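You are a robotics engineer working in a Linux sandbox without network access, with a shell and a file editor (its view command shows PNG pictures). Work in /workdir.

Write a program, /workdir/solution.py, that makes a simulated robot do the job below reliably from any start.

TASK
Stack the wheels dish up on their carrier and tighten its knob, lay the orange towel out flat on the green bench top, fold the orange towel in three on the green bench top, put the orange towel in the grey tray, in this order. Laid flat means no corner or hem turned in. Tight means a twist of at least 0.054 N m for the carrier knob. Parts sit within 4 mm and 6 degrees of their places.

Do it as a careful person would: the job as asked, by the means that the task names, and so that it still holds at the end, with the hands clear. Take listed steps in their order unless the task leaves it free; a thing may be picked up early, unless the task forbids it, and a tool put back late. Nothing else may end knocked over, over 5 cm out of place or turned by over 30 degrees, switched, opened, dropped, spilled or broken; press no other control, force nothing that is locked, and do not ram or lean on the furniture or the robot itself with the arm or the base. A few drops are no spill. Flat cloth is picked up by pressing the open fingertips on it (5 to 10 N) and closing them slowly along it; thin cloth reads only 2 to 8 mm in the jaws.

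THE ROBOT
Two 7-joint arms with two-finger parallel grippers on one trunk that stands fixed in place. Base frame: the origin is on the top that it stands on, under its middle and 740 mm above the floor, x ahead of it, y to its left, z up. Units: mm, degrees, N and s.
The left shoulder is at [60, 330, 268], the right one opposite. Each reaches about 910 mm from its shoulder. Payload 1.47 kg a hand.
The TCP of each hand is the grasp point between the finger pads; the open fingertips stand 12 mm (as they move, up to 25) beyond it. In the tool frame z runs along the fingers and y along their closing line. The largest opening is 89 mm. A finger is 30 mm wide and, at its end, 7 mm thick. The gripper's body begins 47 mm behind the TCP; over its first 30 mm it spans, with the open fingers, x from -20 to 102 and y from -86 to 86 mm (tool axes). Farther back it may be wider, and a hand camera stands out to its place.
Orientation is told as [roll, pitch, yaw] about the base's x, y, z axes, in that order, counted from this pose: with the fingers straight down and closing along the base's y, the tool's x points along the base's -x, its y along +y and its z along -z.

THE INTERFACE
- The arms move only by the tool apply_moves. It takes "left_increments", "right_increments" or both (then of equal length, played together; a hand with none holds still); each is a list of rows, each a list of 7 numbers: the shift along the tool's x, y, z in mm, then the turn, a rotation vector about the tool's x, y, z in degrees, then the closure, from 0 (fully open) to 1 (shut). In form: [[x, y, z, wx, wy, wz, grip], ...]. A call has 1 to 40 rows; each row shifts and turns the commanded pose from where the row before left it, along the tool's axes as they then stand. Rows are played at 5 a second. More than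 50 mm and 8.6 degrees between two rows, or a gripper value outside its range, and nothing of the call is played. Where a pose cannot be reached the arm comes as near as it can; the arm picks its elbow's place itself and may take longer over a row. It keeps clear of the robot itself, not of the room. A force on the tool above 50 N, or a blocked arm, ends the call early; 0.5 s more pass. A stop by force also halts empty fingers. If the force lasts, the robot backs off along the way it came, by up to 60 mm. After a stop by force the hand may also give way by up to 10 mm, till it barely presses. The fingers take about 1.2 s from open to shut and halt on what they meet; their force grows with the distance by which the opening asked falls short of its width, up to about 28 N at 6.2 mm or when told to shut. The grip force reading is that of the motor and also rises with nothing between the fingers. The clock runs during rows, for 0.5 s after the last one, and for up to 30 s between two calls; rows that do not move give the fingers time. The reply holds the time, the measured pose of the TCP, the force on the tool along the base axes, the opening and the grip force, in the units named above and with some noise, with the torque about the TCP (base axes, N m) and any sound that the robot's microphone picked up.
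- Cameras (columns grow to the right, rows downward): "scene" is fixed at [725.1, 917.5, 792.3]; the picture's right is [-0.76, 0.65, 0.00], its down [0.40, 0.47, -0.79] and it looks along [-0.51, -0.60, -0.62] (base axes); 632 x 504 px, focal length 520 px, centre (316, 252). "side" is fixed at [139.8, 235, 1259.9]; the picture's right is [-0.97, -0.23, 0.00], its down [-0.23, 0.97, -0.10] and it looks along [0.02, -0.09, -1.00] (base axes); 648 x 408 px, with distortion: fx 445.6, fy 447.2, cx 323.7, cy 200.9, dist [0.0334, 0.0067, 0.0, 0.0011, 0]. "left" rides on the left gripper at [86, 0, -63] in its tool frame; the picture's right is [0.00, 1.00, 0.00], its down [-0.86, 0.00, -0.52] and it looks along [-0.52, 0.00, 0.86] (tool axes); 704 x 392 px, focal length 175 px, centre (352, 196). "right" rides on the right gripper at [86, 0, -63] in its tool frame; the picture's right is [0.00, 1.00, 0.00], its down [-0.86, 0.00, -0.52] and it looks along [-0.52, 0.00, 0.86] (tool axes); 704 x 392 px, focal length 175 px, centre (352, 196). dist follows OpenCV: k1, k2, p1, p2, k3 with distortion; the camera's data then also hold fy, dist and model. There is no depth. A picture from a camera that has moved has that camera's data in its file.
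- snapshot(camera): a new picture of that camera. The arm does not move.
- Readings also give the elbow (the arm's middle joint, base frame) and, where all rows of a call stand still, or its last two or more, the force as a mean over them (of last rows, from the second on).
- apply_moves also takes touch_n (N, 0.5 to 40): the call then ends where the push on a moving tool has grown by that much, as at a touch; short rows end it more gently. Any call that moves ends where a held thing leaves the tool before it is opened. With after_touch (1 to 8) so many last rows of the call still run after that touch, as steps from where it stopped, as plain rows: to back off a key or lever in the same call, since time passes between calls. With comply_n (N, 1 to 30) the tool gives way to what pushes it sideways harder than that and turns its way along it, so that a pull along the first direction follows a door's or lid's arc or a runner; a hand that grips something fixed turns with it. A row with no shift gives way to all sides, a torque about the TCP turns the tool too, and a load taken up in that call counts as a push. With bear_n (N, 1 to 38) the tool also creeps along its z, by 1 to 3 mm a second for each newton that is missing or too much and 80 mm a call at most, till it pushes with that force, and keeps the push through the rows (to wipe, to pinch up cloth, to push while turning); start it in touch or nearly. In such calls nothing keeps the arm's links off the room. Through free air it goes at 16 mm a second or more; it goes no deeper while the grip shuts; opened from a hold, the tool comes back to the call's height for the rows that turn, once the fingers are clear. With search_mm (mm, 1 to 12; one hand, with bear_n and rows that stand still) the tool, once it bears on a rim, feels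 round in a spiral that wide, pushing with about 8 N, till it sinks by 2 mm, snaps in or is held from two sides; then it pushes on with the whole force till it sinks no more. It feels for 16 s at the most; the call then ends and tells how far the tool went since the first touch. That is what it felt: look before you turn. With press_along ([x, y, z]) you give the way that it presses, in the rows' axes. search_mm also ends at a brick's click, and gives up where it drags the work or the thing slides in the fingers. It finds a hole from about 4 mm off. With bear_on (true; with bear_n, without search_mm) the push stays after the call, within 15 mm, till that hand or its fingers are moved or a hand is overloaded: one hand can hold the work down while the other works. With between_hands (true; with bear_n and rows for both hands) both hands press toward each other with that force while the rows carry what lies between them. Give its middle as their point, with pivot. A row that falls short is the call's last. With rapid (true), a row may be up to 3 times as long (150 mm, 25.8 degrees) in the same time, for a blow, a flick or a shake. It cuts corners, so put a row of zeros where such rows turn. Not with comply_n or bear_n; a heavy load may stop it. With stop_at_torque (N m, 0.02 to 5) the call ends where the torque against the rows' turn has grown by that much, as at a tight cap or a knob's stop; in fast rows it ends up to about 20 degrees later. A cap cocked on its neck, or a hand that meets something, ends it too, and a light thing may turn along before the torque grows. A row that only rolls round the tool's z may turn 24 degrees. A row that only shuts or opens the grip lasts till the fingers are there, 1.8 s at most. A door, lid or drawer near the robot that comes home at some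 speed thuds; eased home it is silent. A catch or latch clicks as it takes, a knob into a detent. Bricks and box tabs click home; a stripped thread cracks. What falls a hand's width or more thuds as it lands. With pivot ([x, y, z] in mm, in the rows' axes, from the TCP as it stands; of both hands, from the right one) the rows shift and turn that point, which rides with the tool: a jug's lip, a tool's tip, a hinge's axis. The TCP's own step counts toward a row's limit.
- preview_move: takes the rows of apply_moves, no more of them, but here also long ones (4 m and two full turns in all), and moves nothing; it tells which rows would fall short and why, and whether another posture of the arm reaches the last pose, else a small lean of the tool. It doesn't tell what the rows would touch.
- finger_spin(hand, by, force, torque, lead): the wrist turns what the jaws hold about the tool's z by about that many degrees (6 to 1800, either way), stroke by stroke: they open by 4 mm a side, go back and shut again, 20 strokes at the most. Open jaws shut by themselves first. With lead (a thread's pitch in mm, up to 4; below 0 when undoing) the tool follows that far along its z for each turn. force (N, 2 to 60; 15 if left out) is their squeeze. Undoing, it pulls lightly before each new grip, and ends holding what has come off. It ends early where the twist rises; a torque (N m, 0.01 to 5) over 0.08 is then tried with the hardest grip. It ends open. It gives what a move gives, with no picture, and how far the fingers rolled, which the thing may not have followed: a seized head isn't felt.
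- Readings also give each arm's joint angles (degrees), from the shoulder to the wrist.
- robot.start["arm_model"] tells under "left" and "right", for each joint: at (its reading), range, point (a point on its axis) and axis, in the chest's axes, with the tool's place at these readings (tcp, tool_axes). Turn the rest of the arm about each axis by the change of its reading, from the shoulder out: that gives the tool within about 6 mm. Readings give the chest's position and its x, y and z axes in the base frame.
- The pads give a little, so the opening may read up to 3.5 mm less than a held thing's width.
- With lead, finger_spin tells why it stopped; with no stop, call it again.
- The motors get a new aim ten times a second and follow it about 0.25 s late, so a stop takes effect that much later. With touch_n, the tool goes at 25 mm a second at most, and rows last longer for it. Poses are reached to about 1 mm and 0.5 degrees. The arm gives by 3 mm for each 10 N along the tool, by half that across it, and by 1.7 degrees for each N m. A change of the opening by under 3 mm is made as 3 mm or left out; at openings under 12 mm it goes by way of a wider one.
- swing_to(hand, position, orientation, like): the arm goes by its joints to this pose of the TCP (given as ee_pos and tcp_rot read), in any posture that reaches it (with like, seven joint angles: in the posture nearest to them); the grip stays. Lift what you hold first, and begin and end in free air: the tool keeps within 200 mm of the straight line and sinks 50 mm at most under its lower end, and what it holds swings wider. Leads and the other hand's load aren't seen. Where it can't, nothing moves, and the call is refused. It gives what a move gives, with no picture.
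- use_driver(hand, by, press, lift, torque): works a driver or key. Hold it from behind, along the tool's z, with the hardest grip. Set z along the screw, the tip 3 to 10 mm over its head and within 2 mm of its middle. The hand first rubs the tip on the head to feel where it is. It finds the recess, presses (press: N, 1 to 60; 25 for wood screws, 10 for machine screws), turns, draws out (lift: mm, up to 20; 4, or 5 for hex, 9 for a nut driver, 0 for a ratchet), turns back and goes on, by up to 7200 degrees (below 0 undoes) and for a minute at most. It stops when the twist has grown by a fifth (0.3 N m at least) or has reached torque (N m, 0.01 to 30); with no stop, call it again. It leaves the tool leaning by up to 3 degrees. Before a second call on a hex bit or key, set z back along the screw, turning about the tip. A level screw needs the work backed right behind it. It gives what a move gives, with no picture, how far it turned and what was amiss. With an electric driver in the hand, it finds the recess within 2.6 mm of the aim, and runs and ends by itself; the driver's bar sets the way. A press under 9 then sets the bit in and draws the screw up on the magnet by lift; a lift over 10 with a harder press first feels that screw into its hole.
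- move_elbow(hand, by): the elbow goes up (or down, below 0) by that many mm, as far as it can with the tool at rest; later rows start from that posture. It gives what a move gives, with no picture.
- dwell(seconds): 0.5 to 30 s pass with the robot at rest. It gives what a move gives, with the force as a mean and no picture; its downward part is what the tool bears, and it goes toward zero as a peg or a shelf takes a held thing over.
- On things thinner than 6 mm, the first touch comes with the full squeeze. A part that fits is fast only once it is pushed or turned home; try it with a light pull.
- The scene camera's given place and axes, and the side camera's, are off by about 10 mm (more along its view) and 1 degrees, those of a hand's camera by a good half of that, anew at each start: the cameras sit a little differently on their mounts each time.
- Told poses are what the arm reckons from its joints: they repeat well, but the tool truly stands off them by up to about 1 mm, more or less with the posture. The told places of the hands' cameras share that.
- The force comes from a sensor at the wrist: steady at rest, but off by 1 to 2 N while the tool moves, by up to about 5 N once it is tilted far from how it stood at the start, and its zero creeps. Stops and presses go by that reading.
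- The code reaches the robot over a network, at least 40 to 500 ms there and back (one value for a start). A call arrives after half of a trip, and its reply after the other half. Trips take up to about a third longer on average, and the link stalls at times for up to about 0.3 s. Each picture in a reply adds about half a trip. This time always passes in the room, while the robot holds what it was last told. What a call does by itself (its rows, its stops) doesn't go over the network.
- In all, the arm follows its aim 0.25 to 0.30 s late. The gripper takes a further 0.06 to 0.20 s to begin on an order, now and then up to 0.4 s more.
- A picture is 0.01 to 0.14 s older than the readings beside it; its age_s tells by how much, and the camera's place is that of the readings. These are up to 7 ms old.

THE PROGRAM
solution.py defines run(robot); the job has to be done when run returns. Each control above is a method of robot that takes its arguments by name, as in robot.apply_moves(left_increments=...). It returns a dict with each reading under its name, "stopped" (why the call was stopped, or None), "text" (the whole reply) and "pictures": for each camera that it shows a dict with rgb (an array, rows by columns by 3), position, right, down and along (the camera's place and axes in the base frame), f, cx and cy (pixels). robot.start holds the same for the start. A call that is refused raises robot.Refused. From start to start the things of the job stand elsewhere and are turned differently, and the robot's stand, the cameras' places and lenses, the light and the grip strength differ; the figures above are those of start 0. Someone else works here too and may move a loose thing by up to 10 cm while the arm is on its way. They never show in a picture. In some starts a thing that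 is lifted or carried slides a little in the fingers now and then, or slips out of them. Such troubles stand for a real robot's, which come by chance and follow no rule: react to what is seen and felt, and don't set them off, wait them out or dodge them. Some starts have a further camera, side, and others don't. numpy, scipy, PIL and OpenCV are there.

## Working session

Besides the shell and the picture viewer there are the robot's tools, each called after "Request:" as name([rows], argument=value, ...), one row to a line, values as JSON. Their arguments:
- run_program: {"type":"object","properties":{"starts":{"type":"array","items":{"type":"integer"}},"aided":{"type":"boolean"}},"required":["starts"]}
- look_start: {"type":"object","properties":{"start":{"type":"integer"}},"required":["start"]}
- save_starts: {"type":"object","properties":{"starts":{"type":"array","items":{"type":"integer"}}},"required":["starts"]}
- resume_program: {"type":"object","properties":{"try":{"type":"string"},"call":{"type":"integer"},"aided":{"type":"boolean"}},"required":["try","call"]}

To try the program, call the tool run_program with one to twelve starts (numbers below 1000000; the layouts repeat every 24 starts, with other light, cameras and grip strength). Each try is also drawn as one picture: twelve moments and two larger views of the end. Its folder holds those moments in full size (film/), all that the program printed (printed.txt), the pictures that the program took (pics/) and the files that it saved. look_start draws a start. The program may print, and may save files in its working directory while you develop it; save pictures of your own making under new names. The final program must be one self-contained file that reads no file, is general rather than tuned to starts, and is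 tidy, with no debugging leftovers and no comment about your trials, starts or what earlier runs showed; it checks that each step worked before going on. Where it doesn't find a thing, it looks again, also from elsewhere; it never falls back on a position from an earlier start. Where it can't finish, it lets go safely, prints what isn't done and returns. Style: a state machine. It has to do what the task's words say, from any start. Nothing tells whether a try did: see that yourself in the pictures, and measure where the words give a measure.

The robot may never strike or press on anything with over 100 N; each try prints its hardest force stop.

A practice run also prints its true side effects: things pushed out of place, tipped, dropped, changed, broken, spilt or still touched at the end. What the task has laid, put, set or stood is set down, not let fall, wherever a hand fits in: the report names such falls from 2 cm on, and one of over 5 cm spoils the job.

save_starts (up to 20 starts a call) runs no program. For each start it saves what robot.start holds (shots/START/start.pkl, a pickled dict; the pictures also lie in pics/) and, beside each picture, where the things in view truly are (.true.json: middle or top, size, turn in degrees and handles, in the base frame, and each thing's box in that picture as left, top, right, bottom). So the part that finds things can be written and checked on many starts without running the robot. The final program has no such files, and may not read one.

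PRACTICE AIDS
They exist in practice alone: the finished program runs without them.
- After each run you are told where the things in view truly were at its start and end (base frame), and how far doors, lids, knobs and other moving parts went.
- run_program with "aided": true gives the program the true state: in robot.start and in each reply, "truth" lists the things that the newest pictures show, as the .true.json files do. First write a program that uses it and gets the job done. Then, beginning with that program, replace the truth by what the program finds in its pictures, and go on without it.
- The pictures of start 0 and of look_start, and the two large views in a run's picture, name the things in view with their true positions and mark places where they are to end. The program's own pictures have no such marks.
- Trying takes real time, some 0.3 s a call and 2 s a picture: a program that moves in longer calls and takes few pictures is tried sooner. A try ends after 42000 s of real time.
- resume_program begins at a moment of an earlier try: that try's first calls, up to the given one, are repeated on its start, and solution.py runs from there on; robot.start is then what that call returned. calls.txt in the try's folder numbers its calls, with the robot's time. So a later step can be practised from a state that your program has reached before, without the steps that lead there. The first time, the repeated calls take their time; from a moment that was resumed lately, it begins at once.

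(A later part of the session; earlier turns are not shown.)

```bash
cd /workdir; ls; wc -l src/*; ls dev | head -80
```

```text
__pycache__
dev
pics
runs
shots
solution.py
src
start0
tmp
   473 src/a_core.py
   408 src/b_vision.py
   206 src/c_cell.py
   299 src/d_wheels.py
   287 src/e_cloth.py
   317 src/f_towel.py
    76 src/z_run.py
  2066 total
at.py
base0.py
brief.py
build.sh
corner.py
devlib.py
dry.py
dryall.sh
dryx.py
e1.py
e2.py
e3.py
ear.py
ed.py
fake.py
fakebot.py
foldmove.py
held.py
logwrap.py
mont.py
mounts.json
ops.py
pinch.py
plan.py
resume.py
short.py
show.py
spin.py
story.py
stowpics.py
tale.py
tops.py
tuck.py
x10.py
x6.py
x7.py
x8.py
x9.py
xb.sh
xv.sh
zoom.py
```

```bash
cd /workdir; cat src/a_core.py
```

```text
"""Stack the wheels on their carrier and tighten its knob, then lay the towel out flat, fold it
in three and put it in the tray.

Units are mm, degrees and N, in the base frame. A pose is [x, y, z, heading, lean_x, lean_y]: the
TCP, the compass direction of the hand's camera side, and how far the wrist leans along x and y.
"""
import math
from collections import Counter, namedtuple
from enum import Enum, auto
from itertools import product

import cv2
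import numpy as np
from scipy.optimize import least_squares
from scipy.spatial.transform import Rotation

# The robot.
HANDS = ("left", "right")
OTHER = {"left": "right", "right": "left"}
SIDE = {"left": 1.0, "right": -1.0}
SHOULDER = {"left": np.array([60.0, 330.0, 268.0]), "right": np.array([60.0, -330.0, 268.0])}
UPPER_ARM, FOREARM, WRIST_OFFSET, HAND_LENGTH = 297.7, 351.2, 76.0, 247.0
SHOULDER_HOUSING = 88.0  # how far its middle stands out to the inner side of the arm
WRIST_SPAN = (142.0, 638.0)  # least and greatest distance from the shoulder to the wrist
ROLL_LIMIT = 165.0
ELBOW_SWING_LIMIT = 120.0  # sideways from its highest place
ELBOW_BACK_LIMIT = -100.0  # there is a wall behind the robot
OPEN = 88.9
CAMERA = (92.0, 0.0, -72.0)  # middle of a hand camera's housing, in the tool frame

# The things.
WHEEL_COUNT, WHEEL_RADIUS, WHEEL_HEIGHT = 4, 28.0, 26.0
HUB_RADIUS, HUB_HEIGHT = 22.5, 25.5
KNOB_RADIUS, KNOB_HEIGHT, KNOB_NECK, THREAD_PITCH = 14.5, 18.0, 5.0, 1.25
FOOT_RADIUS, FOOT_HEIGHT, ROD_TOP = 45.0, 14.0, 127.0
STACK_TOP = FOOT_HEIGHT + WHEEL_COUNT * WHEEL_HEIGHT
TOWEL_LENGTH, TOWEL_WIDTH = 356.0, 254.0
TRAY_LENGTH, TRAY_WIDTH, TRAY_HEIGHT, TRAY_FLOOR = 330.0, 200.0, 25.0, 4.0


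class Setback(Exception):
    """A step went wrong in a way that is worth another attempt."""


class NoWay(Setback):
    """No clear way was found for an arm, and nothing has moved."""


# ---------------------------------------------------------------------------------- geometry

def wrap(angle, period=360.0):
    return (angle + period / 2) % period - period / 2


def length(vector):
    return np.linalg.norm(vector, axis=-1)


def unit(vector):
    return vector / np.maximum(length(vector), 1e-9)[..., None]


def compass(angle):
    return np.stack([np.cos(np.radians(angle)), np.sin(np.radians(angle))], axis=-1)


def bearing(vector):
    return np.degrees(np.arctan2(vector[..., 1], vector[..., 0]))


def turned(points, angle):
    return np.asarray(points) @ np.array([compass(angle), compass(angle + 90)])


def azimuth(hand, point):
    return bearing(point[..., :2] - SHOULDER[hand][:2])


def at_height(point, z):
    return np.array([point[0], point[1], z], float)


def shifted(pose, shift):
    """The pose moved by an (x, y) or (x, y, z) shift."""
    moved = np.array(pose, float)
    moved[..., :len(shift)] += shift
    return moved


def raised(pose, by):
    return shifted(pose, (0.0, 0.0, by))


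def axes_of(pose):
    """The tool's axes, as columns, for one pose or an array of them."""
    flat = np.reshape(pose, (-1, 6))
    cos, sin = compass(flat[:, 3]).T
    zero = np.zeros(len(flat))
    upright = np.stack([cos, sin, zero, sin, -cos, zero, zero, zero, zero - 1], -1).reshape(-1, 3, 3)
    lean = Rotation.from_rotvec(np.stack([-flat[:, 5], flat[:, 4], zero], -1), degrees=True)
    return (lean.as_matrix() @ upright).reshape(np.shape(pose)[:-1] + (3, 3))


def pose_of(position, axes):
    up = -axes[:, 2]
    lean = unit(up[:2]) * math.degrees(math.atan2(length(up[:2]), up[2]))
    side = Rotation.from_rotvec([lean[1], -lean[0], 0.0], degrees=True).apply(axes[:, 0])
    return np.array([*position, bearing(side), *lean])


def pose_holding(point, offset, heading, lean=(0.0, 0.0)):
    """The pose(s) at which the tool-frame point `offset` lies at `point`."""
    shape = np.broadcast_shapes(np.shape(point)[:-1], np.shape(heading), np.shape(lean)[:-1])
    pose = np.zeros(shape + (6,))
    pose[..., 3], pose[..., 4:] = heading, lean
    pose[..., :3] = point - point_on(pose, offset)
    return pose


def point_on(pose, offset):
    """Where the tool-frame point `offset` lies at this pose."""
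    return pose[..., :3] + (axes_of(pose) @ np.asarray(offset, float)[..., None])[..., 0]


def offset_of(pose, point):
    return axes_of(pose).T @ (point - pose[:3])


def tip_length(opening):
    """How far the fingertips stand beyond the TCP; they swing out on 55 mm links."""
    return math.sqrt(55.0 ** 2 - (opening / 2 - 9.0) ** 2) - 30.0


def resampled(path, count):
    """`count` evenly numbered points along a sequence of poses or points."""
    path = np.asarray(path, float)
    where = np.linspace(0, len(path) - 1, count)
    return np.stack([np.interp(where, np.arange(len(path)), column) for column in path.T], -1)


# --------------------------------------------------------------------------- room for the arms

class Block(namedtuple("Block", "centre radius top half angle", defaults=((0.0, 0.0), 0.0))):
    """An upright obstacle: a rectangle with the given half sides, grown by a radius."""

    def gap(self, points):
        """Distance in plan from the points to the outline, negative inside."""
        along = compass(self.angle)
        x, y = points[..., 0] - self.centre[0], points[..., 1] - self.centre[1]
        u = np.abs(x * along[0] + y * along[1]) - self.half[0]
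        v = np.abs(y * along[0] - x * along[1]) - self.half[1]
        return corner_distance(u, v) - self.radius

    def distance(self, points):
        return corner_distance(self.gap(points), points[..., 2] - self.top)


def corner_distance(u, v):
    return np.hypot(np.maximum(u, 0), np.maximum(v, 0)) + np.minimum(np.maximum(u, v), 0)


TRUNK = [Block((0.0, 0.0), 26.0, 1500.0), Block((0.0, 0.0), 48.0, 100.0),
         Block((-12.0, 0.0), 4.0, 130.0, (78.0, 26.0))]
PEDESTALS = [Block(SHOULDER[hand][:2], radius, top) for hand in HANDS
             for radius, top in ((50.0, 320.0), (64.0, 12.0))]


def hand_balls(opening, load):
    """Balls [x, y, z, radius] in the tool frame that cover the hand, its camera and a round load."""
    y, z = opening / 2, tip_length(opening)
    balls = [(*CAMERA, 28), (58, 0, -103, 18), (-48, 0, -105, 30),
             (0, 0, -145, 48), (0, 0, -200, 48), (0, 0, -250, 50)] + ([(0, 0, 19, load)] if load else [])
    for s in (-1, 1):
        balls += [(8, s * (y + 4), z - 7, 7), (-8, s * (y + 4), z - 7, 7), (0, s * (y + 7), z - 30, 15),
                  (0, s * (y + 20), z - 58, 22), (0, s * 25, -85, 38)]
    return np.array(balls, float)


def posture(hand, pose, axes):
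    """Wrist and elbow of the elbow-up posture, and the mm of reach that it has to spare."""
    shoulder, tool_z = SHOULDER[hand], axes[..., 2]
    heel = pose[..., :3] - HAND_LENGTH * tool_z
    outward = unit((heel - shoulder) * [1, 1, 0])
    wrist = heel - WRIST_OFFSET * unit(outward - (outward * tool_z).sum(-1, keepdims=True) * tool_z)
    span, ahead = length(wrist - shoulder), ((wrist - shoulder) * outward).sum(-1)
    bend = np.arccos(np.clip((UPPER_ARM ** 2 + span ** 2 - FOREARM ** 2) / (2 * UPPER_ARM * span), -1, 1))
    rise = (np.arctan2(wrist[..., 2] - shoulder[2], ahead) + bend)[..., None]
    elbow = shoulder + UPPER_ARM * (np.cos(rise) * outward + np.sin(rise) * [0, 0, 1])
    spare = np.minimum.reduce([span - WRIST_SPAN[0], WRIST_SPAN[1] - span, ahead - 110.0, wall_gap(elbow, outward) - 5.0])
    return wrist, elbow, spare


def wall_gap(elbow, outward):
    """Room between the wall and the elbow, whose housing stands out to the side of the arm."""
    return elbow[..., 0] - 30.0 * np.abs(outward[..., 1]) - ELBOW_BACK_LIMIT


class Body:
    """One arm as a set of balls, at a pose or an array of poses."""

    def __init__(self, hand, pose, opening, load=0.0, first_joint=None):
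        self.hand, self.pose = hand, pose
        axes, balls = axes_of(pose), hand_balls(opening, load)
        wrist, elbow, self.spare = posture(hand, pose, axes)
        outer_side = SIDE[hand] * unit(np.cross([0, 0, 1], wrist - SHOULDER[hand]))
        housing = -outer_side if first_joint is None else np.append(compass(-SIDE[hand] * (first_joint + 90.0)), 0.0)
        links = [wrist + 60.0 * outer_side, SHOULDER[hand] + SHOULDER_HOUSING * housing]
        links += [wrist + t * (elbow - wrist) for t in (0.0, 0.25, 0.5, 0.75, 1.0)]
        links += [elbow + t * (SHOULDER[hand] - elbow) for t in (0.3, 0.6, 1.0)]
        self.in_hand = len(balls)
        self.centres = np.concatenate([pose[..., None, :3] + balls[:, :3] @ np.swapaxes(axes, -1, -2),
                                       np.stack(links, -2)], -2)
        self.radii = np.concatenate([balls[:, 3], [55, 62, 58, 58, 58, 62, 68, 62, 62, 75]])

    def roll(self):
        """How far the last joint may be turned; a sideways lean turns it, the more so with an inward one."""
        ahead, lean = azimuth(self.hand, self.centres[..., 5, :]), self.pose[..., 4:]
        outward, sideways = (lean * compass(ahead)).sum(-1), (lean * compass(ahead + 90.0)).sum(-1)
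        upright = self.pose[..., 3] - ahead
        return np.maximum(np.abs(upright), np.abs(upright - sideways * np.clip(1.0 - 0.05 * outward, 0.7, 2.5)))

    def room(self, blocks):
        """The least margin at each pose: of reach, of wrist roll and to the obstacles."""
        count = self.in_hand
        hand, radii = self.centres[..., :count, :], self.radii[:count]
        margins = [self.spare, ROLL_LIMIT - self.roll(),
                   hand[..., 0, 2] - radii[0], (hand[..., 0] - radii).min(-1) - ELBOW_BACK_LIMIT + 50.0,
                   (length(hand - SHOULDER[self.hand]) - radii).min(-1) - 90.0]
        other_arm = Block(SHOULDER[OTHER[self.hand]][:2], 76.0, 600.0)
        margins += [(block.distance(self.centres) - self.radii).min(-1) for block in TRUNK]
        margins += [(block.distance(hand) - radii).min(-1) for block in [other_arm, *PEDESTALS, *blocks]]
        return np.minimum.reduce(margins)

    def gap_to(self, other):
        apart = length(self.centres[..., :, None, :] - other.centres[..., None, :, :])
        return (apart - self.radii[:, None] - other.radii).min((-1, -2))


def arc(hand, start, goal, bulge, delay):
    """Poses from start to goal that go round the shoulder rather than past it. A `delay` over 1 puts off the roll."""
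    def polar(pose):
        angle = azimuth(hand, pose)
        return [angle, length(pose[:2] - SHOULDER[hand][:2]), pose[2], pose[3] - angle,
                pose[4:] @ compass(angle), pose[4:] @ compass(angle + 90)]

    count = 2 + int(max(length(goal[:3] - start[:3]) / 55.0, length(goal[3:] - start[3:]) / 20.0, bulge / 20.0))
    angle, reach, z, roll, out, across = resampled([polar(start), polar(goal)], count).T
    part = np.linspace(0.0, 1.0, count)
    reach = reach + bulge * np.sin(math.pi * part)
    roll = roll[0] + (roll[-1] - roll[0]) * part / (part + delay * (1.0 - part))
    lean = compass(angle) * out[:, None] + compass(angle + 90) * across[:, None]
    return np.column_stack([SHOULDER[hand][:2] + compass(angle) * reach[:, None], z, angle + roll, lean])


def within_reach(hand, point, nearest, farthest):
    """The point, moved along the line from the shoulder until it lies at a fitting distance."""
    away = point[:2] - SHOULDER[hand][:2]
    return SHOULDER[hand][:2] + unit(away) * np.clip(length(away), nearest, farthest)


def routes(hand, start, goal):
    """Ways from start to goal, the shortest first."""
    for level in (0.0, 125.0, 205.0, 280.0):
        if 0.0 < level <= min(start[2], goal[2]):
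            continue
        for nearest in (300.0, 0.0)[level == 0.0:]:
            first, last = (np.array([*within_reach(hand, pose, nearest, math.inf), level, *pose[3:]])
                           if pose[2] < level else pose for pose in (start, goal))
            climb = resampled([start, first], 1 + math.ceil(length(first - start) / 55.0))
            sink = resampled([last, goal], 1 + math.ceil(length(last - goal) / 55.0))
            for delay, bulge in product((1.0, 5.0, 0.2), (0.0, 80.0, 160.0, -80.0)):
                yield np.concatenate([climb[:-1], arc(hand, first, last, bulge, delay), sink[1:]])


# ------------------------------------------------------------------------------------ motion

class Linkage:
    """Foresees how an arm's joints follow the tool, each step with the least change of angles."""

    def __init__(self, hand, model, chest):
        self.hand, self.rest, self.axes = hand, np.array(model["at"]), unit(np.array(model["axis"]))
        self.points = np.array(model["point"]) + chest
        self.tcp, self.tool_axes = np.array(model["tcp"]) + chest, np.array(model["tool_axes"]).T

    def frames(self, angles):
        """A point on each joint's axis, these axes, the TCP and the tool's axes."""
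        turn, shift, points, axes = np.eye(3), np.zeros(3), [], []
        joints = Rotation.from_rotvec(self.axes * (angles - self.rest)[:, None], degrees=True).as_matrix()
        for point, axis, joint in zip(self.points, self.axes, joints):
            points.append(turn @ point + shift)
            axes.append(turn @ axis)
            turn, shift = turn @ joint, shift + turn @ (point - joint @ point)
        return np.array(points), np.array(axes), turn @ self.tcp + shift, turn @ self.tool_axes

    def clear_steps(self, angles, poses):
        """How many steps the arm can take along the poses before its elbow swings aside or nears the wall."""
        angles, joints = np.array(angles, float), []
        for pose, goal in zip(poses, axes_of(poses)):
            for part in (0.34, 0.5, 1.0):
                points, axes, tcp, tool_axes = self.frames(angles)
                lack = np.concatenate([pose[:3] - tcp, Rotation.from_matrix(goal @ tool_axes.T).as_rotvec()])
                rates = np.vstack([np.cross(axes, tcp - points).T, axes.T])
                angles += part * np.degrees(np.linalg.pinv(rates) @ lack).clip(-30.0, 30.0)
            joints.append(self.frames(angles)[0])
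        elbows, wrists = np.array(joints)[:, 3], np.array(joints)[:, 5]
        outward = unit((wrists - SHOULDER[self.hand])[:, :2])
        gap, aside = wall_gap(elbows, outward), np.abs(((elbows - SHOULDER[self.hand])[:, :2] * turned(outward, 90.0)).sum(1))
        cramped = (gap < min(0.0, gap[0] - 5.0)) | (aside > max(ELBOW_SWING_LIMIT, aside[0] + 40.0))
        return cramped.argmax() - 1 if cramped.any() else len(poses) - 1


class Arms:
    """Moves the two arms by poses in the base frame and keeps their latest readings."""

    def __init__(self, robot):
        self.robot, self.reading = robot, robot.start
        self.linkage = {hand: Linkage(hand, robot.start["arm_model"][hand], robot.start["chest position"])
                        for hand in HANDS}
        self.aim = {hand: self.pose(hand) for hand in HANDS}
        self.opening = {hand: self.width(hand) for hand in HANDS}
        self.was_hindered = False  # on the last way through free air; the next one is then felt out slowly

    def pose(self, hand):
        turn = Rotation.from_euler("xyz", self.reading[hand + "_tcp_rot"], degrees=True)
        pose = pose_of(self.reading[hand + "_ee_pos"], turn.as_matrix() * [-1, 1, -1])
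        by_joint = azimuth(hand, pose) + SIDE[hand] * self.reading[hand + "_joint angles"][6]
        pose[3] = by_joint + wrap(pose[3] - by_joint)
        return pose

    def width(self, hand):
        return float(np.clip(self.reading[hand + "_gripper_width"], 0.0, OPEN))

    def force(self, hand):
        return np.array(self.reading.get(hand + "_mean force", self.reading[hand + "_contact_force"]))

    def holds(self, hand):
        return self.opening[hand] == 0.0 and self.width(hand) > 1.15

    def body(self, hand):
        return Body(hand, self.aim[hand], self.width(hand), first_joint=self.reading[hand + "_joint angles"][0])

    def note(self, reply, hands=()):
        """Take in a reply. A hand that was stopped or fell short goes on from where it is."""
        self.reading = reply
        for hand in hands:
            pose = self.pose(hand)
            if reply["stopped"] or length(pose - self.aim[hand]) > 8.0:
                self.aim[hand] = pose
        return reply["stopped"]

    def take_over(self, reply, hand):
        """Go on from wherever a built-in skill has left the hand."""
        self.reading = reply
        self.aim[hand] = self.pose(hand)

    def rest(self, seconds):
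        self.note(self.robot.dwell(seconds=seconds))

    def follow(self, paths, opening=None, step=40.0, turn=8.0, **options):
        """Lead each hand through its poses, in step with the other. Returns why it stopped, or None.

        `opening` and `step` (mm a row) are one value, or one for each pose.
        """
        count = len(next(iter(paths.values())))
        steps = np.broadcast_to(step, count)
        tracks = {hand: [np.append(self.aim[hand], self.opening[hand])] for hand in paths}
        for index in range(count):
            goals = {hand: np.append(path[index], self.opening[hand] if opening is None
                                     else np.broadcast_to(opening, count)[index]) for hand, path in paths.items()}
            changes = [goals[hand] - tracks[hand][-1] for hand in paths]
            rows = max(max(length(c[:3]) / steps[index], length(c[3:6]) / turn) for c in changes)
            for hand, track in tracks.items():
                track.extend(resampled([track[-1], goals[hand]], max(1, math.ceil(rows - 1e-6)) + 1)[1:])
        return self.play({hand: np.array(track) for hand, track in tracks.items()}, options)

    def play(self, tracks, options):
        """Send the tracks in calls of up to 40 rows, raising an elbow where it would stray too far."""
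        first, last, lifted = 0, len(next(iter(tracks.values()))) - 1, set()
        while first < last:
            clear = {hand: self.linkage[hand].clear_steps(self.reading[hand + "_joint angles"], track[first:first + 41, :6])
                     for hand, track in tracks.items()}
            cramped = min(clear, key=clear.get)
            end = min(first + max(clear[cramped], 4 * ((cramped, first) in lifted)), last)
            if end > first:
                rows = {hand + "_increments": self.rows(track[first:end + 1]) for hand, track in tracks.items()}
                reply = self.robot.apply_moves(**rows, **options)
                for hand, track in tracks.items():
                    self.aim[hand], self.opening[hand] = track[end, :6].copy(), track[end, 6]
                if self.note(reply, tracks):
                    return reply["stopped"]
                if any(length(self.aim[hand][:3] - track[end, :3]) > 35.0 for hand, track in tracks.items()):
                    return "an arm fell short"
            if end < min(first + 40, last):
                lifted.add((cramped, end))
                self.note(self.robot.move_elbow(hand=cramped, by=250))
            first = end
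        return None

    @staticmethod
    def rows(track):
        axes = axes_of(track[:, :6])
        into_tool = np.swapaxes(axes[:-1], 1, 2)
        shifts = (into_tool @ np.diff(track[:, :3], axis=0)[..., None])[..., 0]
        turns = Rotation.from_matrix(into_tool @ axes[1:]).as_rotvec(degrees=True)
        closures = np.clip(1.0 - track[1:, 6] / OPEN, 0.0, 1.0)
        return np.column_stack([shifts, turns, closures]).round(4).tolist()

    def move(self, hand, *poses, **how):
        return self.follow({hand: poses}, **how)

    def grip(self, hand, opening):
        return self.move(hand, self.aim[hand], opening=opening)

    def settle(self, hand, pose):
        """Go to a nearby pose in free air and work off what the arm lacks of it."""
        self.move(hand, pose, step=15.0)
        lack = pose - self.pose(hand)
        if length(lack[:2]) > 1.5 or length(lack[4:]) > 1.0:
            self.move(hand, self.aim[hand] + 0.7 * lack)

    def route(self, hand, goal, blocks, opening, load, other, apart):
        """The first way with room to spare that stays `apart` from the other arm, else the roomiest: (margin, poses)."""
        best = (-math.inf, None)
        for path in routes(hand, self.aim[hand], goal):
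            body = Body(hand, resampled(path, 3 * len(path) - 2), opening, load)
            room = body.room(blocks)
            margin = min(room.min() - min(room[0] - 2.0, room[-1] - 2.0, 12.0), body.gap_to(other).min() - apart)
            if margin > best[0]:
                best = (margin, path)
            if margin >= 0.0:
                break
        return best

    def stages(self, goals, blocks, opening, load):
        """The paths to the goals: both hands at once where they keep apart, else one after the other."""
        wide = {hand: max(self.width(hand), opening or 0.0) for hand in HANDS}
        now = {hand: self.body(hand) for hand in HANDS}
        then = {hand: Body(hand, goals[hand], wide[hand]) if hand in goals else now[hand] for hand in HANDS}
        apart = min(now["left"].gap_to(now["right"]), then["left"].gap_to(then["right"]), 45.0) - 4.0

        def way(hand, bodies):
            return self.route(hand, goals[hand], blocks, wide[hand], load, bodies[OTHER[hand]], apart)

        late = {hand: way(hand, then) for hand in goals}
        count = max(len(path) for _, path in late.values())
        stages = [{hand: resampled(path, count) for hand, (_, path) in late.items()}]
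        margin = min(margin for margin, _ in late.values())
        if len(goals) == 2:
            gaps = Body("left", stages[0]["left"], wide["left"]).gap_to(Body("right", stages[0]["right"], wide["right"]))
            if gaps.min() < apart or margin < 0.0:
                early = {hand: way(hand, now) for hand in HANDS}
                lead = max(HANDS, key=lambda hand: min(early[hand][0], late[OTHER[hand]][0]))
                margin = min(early[lead][0], late[OTHER[lead]][0])
                stages = [{lead: early[lead][1]}, {OTHER[lead]: late[OTHER[lead]][1]}]
        if margin < -12.0:
            raise NoWay("there is no clear way for the arm")
        return stages

    def travel(self, goals, blocks, opening=None, load=0.0):
        """Bring one hand or both through free air to their goals."""
        pace = dict(rapid=True, step=45.0, turn=15.0) if load else dict(rapid=True, step=70.0, turn=23.0)
        pace = dict(step=12.0, turn=4.0, touch_n=12.0) if self.was_hindered else pace
        for stage in self.stages(goals, blocks, opening, load) if goals else []:
            self.was_hindered = True
            stopped = self.follow({hand: [*path[1:], path[-1]] for hand, path in stage.items()}, opening, **pace)
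            if stopped:
                raise Setback(stopped)
            for hand in stage:
                if length(self.pose(hand) - goals[hand]) > 8.0:
                    self.move(hand, goals[hand], step=15.0, turn=4.0, touch_n=12.0)
                if length(self.pose(hand) - goals[hand]) > 8.0:
                    raise Setback(f"the {hand} arm fell short of its goal")
            self.was_hindered = False
```

```bash
cd /workdir; cat src/c_cell.py src/z_run.py
```

```text
# ------------------------------------------------------------------------- what is on the bench

HEADINGS = np.arange(-150.0, 151.0, 7.5)  # counted from the direction in which the arm points
MID_BENCH = np.array([340.0, 0.0])
SLOPES_IN_VIEW = (-0.92, 0.26)  # of a hand camera's rays, toward its side
ASIDE = 70.0  # how far an arm turns outward to make way for the other


def upright_over(hand, point, z, roll=0.0):
    return np.array([point[0], point[1], z, azimuth(hand, point) + roll, 0.0, 0.0])


def parked(hand):
    return upright_over(hand, SHOULDER[hand][:2] + 430.0 * compass(46.0 * SIDE[hand]), 240.0)


def aside(hand):
    return upright_over(hand, SHOULDER[hand][:2] + 465.0 * compass(ASIDE * SIDE[hand]), 240.0)


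class Cell:
    """What is known of the things on the bench, and the means to look at them again."""

    def __init__(self, robot):
        self.robot, self.arms, self.hand_eye = robot, Arms(robot), HandEye()
        self.bench = self.carrier = self.knob = self.tray = self.towel = None
        self.wheels, self.missed_pinches, self.stacked, self.surveys = [], [], 0, 0

    def look(self, hand):
        return View(self.robot.snapshot(camera=hand)["pictures"][hand], self.hand_eye.mount[hand])

    def blocks(self, but=None):
        """The rigid things as obstacles, but for the one at the given place."""
        blocks = [Block(wheel, WHEEL_RADIUS, WHEEL_HEIGHT) for wheel in self.wheels]
        if self.knob is not None:
            blocks.append(Block(self.knob, KNOB_RADIUS, KNOB_HEIGHT))
        if self.carrier is not None:
            blocks += [Block(self.carrier, FOOT_RADIUS, FOOT_HEIGHT),
                       Block(self.carrier, WHEEL_RADIUS, hub_level(self.stacked)),
                       Block(self.carrier, KNOB_RADIUS, STACK_TOP + KNOB_HEIGHT)]
        if self.tray is not None:
            blocks += tray_walls(self.tray)
        return [block for block in blocks if but is None or length(block.centre - but) > 1.0]

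    def clearance(self, points):
        """How far the points lie from the bench's edge and from all that stands on it."""
        blocks = self.blocks() + TRUNK + PEDESTALS + ([] if self.tray is None else [tray_outline(self.tray)])
        return np.minimum.reduce([block.gap(points) for block in blocks] + [self.bench.margin(points)])

    def floor(self, point):
        return TRAY_FLOOR if self.tray is not None and tray_outline(self.tray).gap(point) < 0.0 else 0.0

    def go(self, goals, **how):
        """Bring the hands to their goals; a hand without one waits at the side."""
        arms = self.arms
        idle = {hand: parked(hand) for hand in HANDS if hand not in goals
                and min(length(arms.aim[hand] - pose) for pose in (parked(hand), aside(hand))) > 10.0}
        for hand, goal in goals.items():
            if OTHER[hand] not in goals and length(goal[:2] - SHOULDER[OTHER[hand]][:2]) < 250.0:
                arms.travel(idle, self.blocks(), **how)
                self.make_way(OTHER[hand], goal)
                idle = {}
        try:
            arms.travel({**idle, **goals}, self.blocks(), **how)
        except NoWay:
            arms.travel({hand: parked(hand) for hand in {**idle, **goals}}, self.blocks(), load=how.get("load", 0.0))
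            arms.travel(goals, self.blocks(), **how)

    def make_way(self, hand, point):
        """Turn the housing on a waiting arm's shoulder away from a point where the other hand works."""
        toward, pose = SIDE[hand] * azimuth(hand, point), aside(hand)
        first_joint = -90.0 - toward + (95.0 if toward > -30.0 else -95.0)
        if abs(self.arms.reading[hand + "_joint angles"][0] - first_joint) > 25.0:
            orientation = Rotation.from_matrix(axes_of(pose) * [-1, 1, -1]).as_euler("xyz", degrees=True)
            like = [float(first_joint), 0.0, float(-ASIDE - first_joint), 117.0, 0.0, 63.0, 0.0]
            reply = self.robot.swing_to(hand=hand, position=pose[:3].tolist(), orientation=orientation.tolist(), like=like)
            self.arms.take_over(reply, hand)

    def free_hands(self):
        """Set down whatever the hands hold, open them and draw them up clear of the things."""
        arms = self.arms
        lowered = {hand: [raised(arms.aim[hand], min(30.0 - arms.aim[hand][2], 0.0))] for hand in HANDS if arms.holds(hand)}
        if lowered:
            arms.follow(lowered, step=5.0, touch_n=5.0)
        for hand in HANDS:
            aim = arms.aim[hand]
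            arms.move(hand, aim, raised(aim, np.clip(175.0 - aim[2], 0.0, 70.0)),
                      opening=min(arms.width(hand) + 24.0, OPEN), step=20.0)

    def look_down_on(self, points, z, ahead=0.0, hands=HANDS):
        """Get the points into one picture, with their middle about `ahead` of the TCP on the camera's side."""
        middle, options = np.mean(points, axis=0), []
        for hand in hands:
            poses = np.array([upright_over(hand, within_reach(hand, middle + shift, 300.0, 640.0), z, roll)
                              for shift in level_grid((-120, -120), (161, 121), 40.0, 0.0).reshape(-1, 3)[:, :2] for roll in HEADINGS])
            side, present = compass(poses[:, 3]), self.arms.aim[hand]
            slopes = (((points - poses[:, None, :2]) * side[:, None]).sum(-1) - CAMERA[0]) / (z - CAMERA[2])
            score = (np.minimum(Body(hand, poses, self.arms.width(hand)).room(self.blocks()), 20.0)
                     - 80.0 * np.abs(slopes - np.clip(slopes, *SLOPES_IN_VIEW)).max(1)
                     - 0.06 * length(poses[:, :2] + ahead * side - middle)
                     - 0.02 * np.abs(poses[:, 3] - present[3]) - 0.003 * length(poses[:, :2] - present[:2])
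                     - 10.0 * (length(poses[:, :2] - SHOULDER[OTHER[hand]][:2]) < 250.0))
            options.append((score.max(), hand, poses[score.argmax()]))
        _, hand, pose = max(options, key=lambda option: option[0])
        self.go({hand: pose})
        return self.look(hand)

    def survey(self):
        """Look over the whole bench, each time from other places."""
        ahead, roll = [(365.0, 0.0), (330.0, 90.0), (430.0, -45.0)][self.surveys % 3]
        self.surveys += 1
        pictures = []
        for middle in (165.0, -165.0):
            self.go({hand: np.array([ahead, middle + 285.0 * SIDE[hand], 320.0, roll * SIDE[hand], 0.0, 0.0])
                     for hand in HANDS}, opening=OPEN)
            pictures += [(hand, self.look(hand).picture) for hand in HANDS]
        self.take_stock(pictures)
        for hand in reversed(HANDS):
            if self.wheels and not self.hand_eye.is_known(hand):
                self.calibrate(hand)
                self.take_stock(pictures)

    def take_stock(self, pictures):
        views = [View(picture, self.hand_eye.mount[hand]) for hand, picture in pictures]
        self.bench = Bench(views)

        def best_first(finder):
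            found = [(fit, view) for view in views for fit in finder(view, self.bench)]
            found.sort(key=lambda pair: length(pair[0].centre - pair[1].position[:2]) - 400.0 * pair[0].share)
            return [fit for fit, _ in found]

        self.carrier = next((fit.centre for fit in best_first(find_carriers)), None)
        self.knob = next((fit.centre for fit in best_first(find_knobs)), None)
        self.towel = next((fit.centre for fit in best_first(find_towels)), None)
        self.tray = next(iter(best_first(find_trays)), None)
        self.wheels = []
        for fit in best_first(self.loose_hubs):
            if all(length(fit.centre - wheel) > 45.0 for wheel in self.wheels):
                self.wheels.append(fit.centre)

    def loose_hubs(self, view, bench):
        fits = find_hubs(view, bench)
        if self.carrier is None or not self.stacked:
            return fits
        top = view.on_plane(view.project(at_height(self.carrier, hub_level(self.stacked))), HUB_HEIGHT)
        return [fit for fit in fits if length(fit.centre - top) > 35.0]

    def calibrate(self, hand):
        wheel = min(self.wheels, key=lambda wheel: length(wheel - (380.0, 130.0 * SIDE[hand])))
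        over = within_reach(hand, np.maximum(wheel, (290.0, -np.inf)), 330.0, 620.0)
        for z, roll in ((250.0, 0.0), (165.0, 110.0), (165.0, 0.0), (165.0, -110.0)):
            self.go({hand: upright_over(hand, over, z, roll)})
            view = self.look(hand)
            self.hand_eye.learn(hand, view, self.loose_hubs(view, self.bench))

    def see_wheel(self, hand, near):
        """Where the wheel that was last seen at `near` lies now, or None."""
        view = self.look(hand)
        self.hand_eye.learn(hand, view, self.loose_hubs(view, self.bench))
        seen = [fit.centre for fit in self.loose_hubs(View(view.picture, self.hand_eye.mount[hand]), self.bench)]
        self.wheels = [wheel for wheel in self.wheels if length(wheel - near) > 1.0]
        fresh = [place for place in seen if length(place - near) < 150.0
                 and all(length(place - wheel) > WHEEL_RADIUS for wheel in self.wheels)]
        found = min(fresh, key=lambda place: length(place - near), default=None)
        if found is not None:
            self.wheels.append(found)
        return found

    def see_knob(self, hand, near):
        fits = find_knobs(self.look(hand), self.bench)
        self.knob = min((fit.centre for fit in fits), key=lambda place: length(place - near), default=None)
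        return self.knob

    def look_at_tray(self):
        """Look down on the tray and note where it stands now; returns the view."""
        if self.tray is None:
            raise Setback("the tray is not in view")
        view = self.look_down_on(oblong_corners(Oblong(*self.tray[:2], TRAY_LENGTH, TRAY_WIDTH), -40.0), 260.0)
        fits = find_trays(view, self.bench)
        if not fits:
            raise Setback("the tray is not where it was")
        self.tray = fits[0]
        return view

    def notice_moves(self, view):
        """Follow the tray and the carrier where the view shows them well away from where they stood."""
        for fit in find_trays(view, self.bench):
            if self.tray is None or view.is_above(fit.centre) and 12.0 < length(fit.centre - self.tray.centre) < 130.0:
                print("DEV tray moved", self.tray, fit)
                self.tray = fit
        places = [fit.centre for fit in find_carriers(view, self.bench) if view.is_above(fit.centre)]
        nearest = min(places, key=lambda place: length(place - self.carrier), default=self.carrier)
        if 15.0 < length(nearest - self.carrier) < 130.0:
            print("DEV carrier moved", self.carrier, nearest)
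            self.carrier = nearest

    def see_carrier(self, view):
        """Note where the carrier stands now; tell whether it is in the view."""
        fits = [fit_foot(view, self.carrier)]
        if not is_foot(view, fits[0], 0.45):
            fits = find_carriers(view, self.bench)
        if fits:
            self.carrier = min(fits, key=lambda fit: length(fit.centre - self.carrier)).centre
        return bool(fits)


# ----------------------------------------------------------------------------- state machine

MOST_VISITS = {State.FREE_HANDS: 12, State.SET_ASIDE: 14, State.LIFT_TOWEL: 26, State.SCOOP_TOWEL: 16}


class Job:
    def __init__(self, robot):
        self.robot, self.cell = robot, Cell(robot)
        self.carrier, self.towel = CarrierWork(self.cell), TowelWork(self.cell)
        self.handlers = {
            State.SURVEY: self.survey,
            State.CHECK_CARRIER: self.carrier.check_carrier,
            State.PICK_PART: self.carrier.pick_part,
            State.SET_ASIDE: self.carrier.set_aside,
            State.BRING_OVER_ROD: self.carrier.bring_over_rod,
            State.THREAD_WHEEL: self.carrier.thread_wheel,
            State.START_KNOB: self.carrier.start_knob,
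            State.TIGHTEN_KNOB: self.carrier.tighten_knob,
            State.CHECK_TOWEL: self.towel.check_towel,
            State.LIFT_TOWEL: self.towel.lift_towel,
            State.LAY_TOWEL: self.towel.lay_towel,
            State.SMOOTH_TOWEL: self.towel.smooth_towel,
            State.FOLD_TOWEL: self.towel.fold_towel,
            State.SCOOP_TOWEL: self.towel.scoop_towel,
            State.STOW_TOWEL: self.towel.stow_towel,
            State.CHECK_TRAY: self.towel.check_tray,
            State.FREE_HANDS: self.free_hands,
        }

    def survey(self):
        self.cell.survey()
        if self.cell.carrier is None:
            raise Setback("the carrier is not in view")
        return State.CHECK_TOWEL if self.carrier.knob_is_tight else State.CHECK_CARRIER

    def free_hands(self):
        self.cell.free_hands()
        return State.SURVEY

    def step(self, state):
        """Run one state and return the next."""
        try:
            return self.handlers[state]()
        except (Setback, self.robot.Refused) as trouble:
            print(f"{state.name}: {trouble}")
        if state is State.BRING_OVER_ROD and self.carrier.holds_part():
            return State.SET_ASIDE
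        if state in (State.LIFT_TOWEL, State.LAY_TOWEL) and self.towel.hangs_by_one_hand():
            return State.LAY_TOWEL
        return State.FREE_HANDS

    def undone(self):
        steps = {"stack the wheels": self.cell.stacked == WHEEL_COUNT, "tighten the knob": self.carrier.knob_is_tight,
                 "lay the towel out flat": self.towel.was_flat, "fold the towel in three": self.towel.is_pleated,
                 "put the towel in the tray": self.towel.is_stowed}
        return [step for step, done in steps.items() if not done]

    def run(self):
        state, visits = State.SURVEY, Counter()
        while state is not State.DONE and visits[state] < MOST_VISITS.get(state, 90 if state is State.CHECK_TOWEL else 40):
            visits[state] += 1
            print("DEV", state.name, self.robot.n, self.cell.arms.reading["clock"], self.cell.stacked, self.cell.carrier)
            if state is State.CHECK_TOWEL and visits[state] == 1: print("DEV mounts", {h: m.round(3).tolist() for h, m in self.cell.hand_eye.mount.items()})
            state = self.step(state)
        try:
            self.cell.free_hands()
            self.cell.go({})
        except (Setback, self.robot.Refused) as trouble:
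            print(f"The arms are not parked: {trouble}")
        print("Not done: " + ", ".join(self.undone()) if self.undone() else "The job is done.")


def run(robot):
    Job(robot).run()
```

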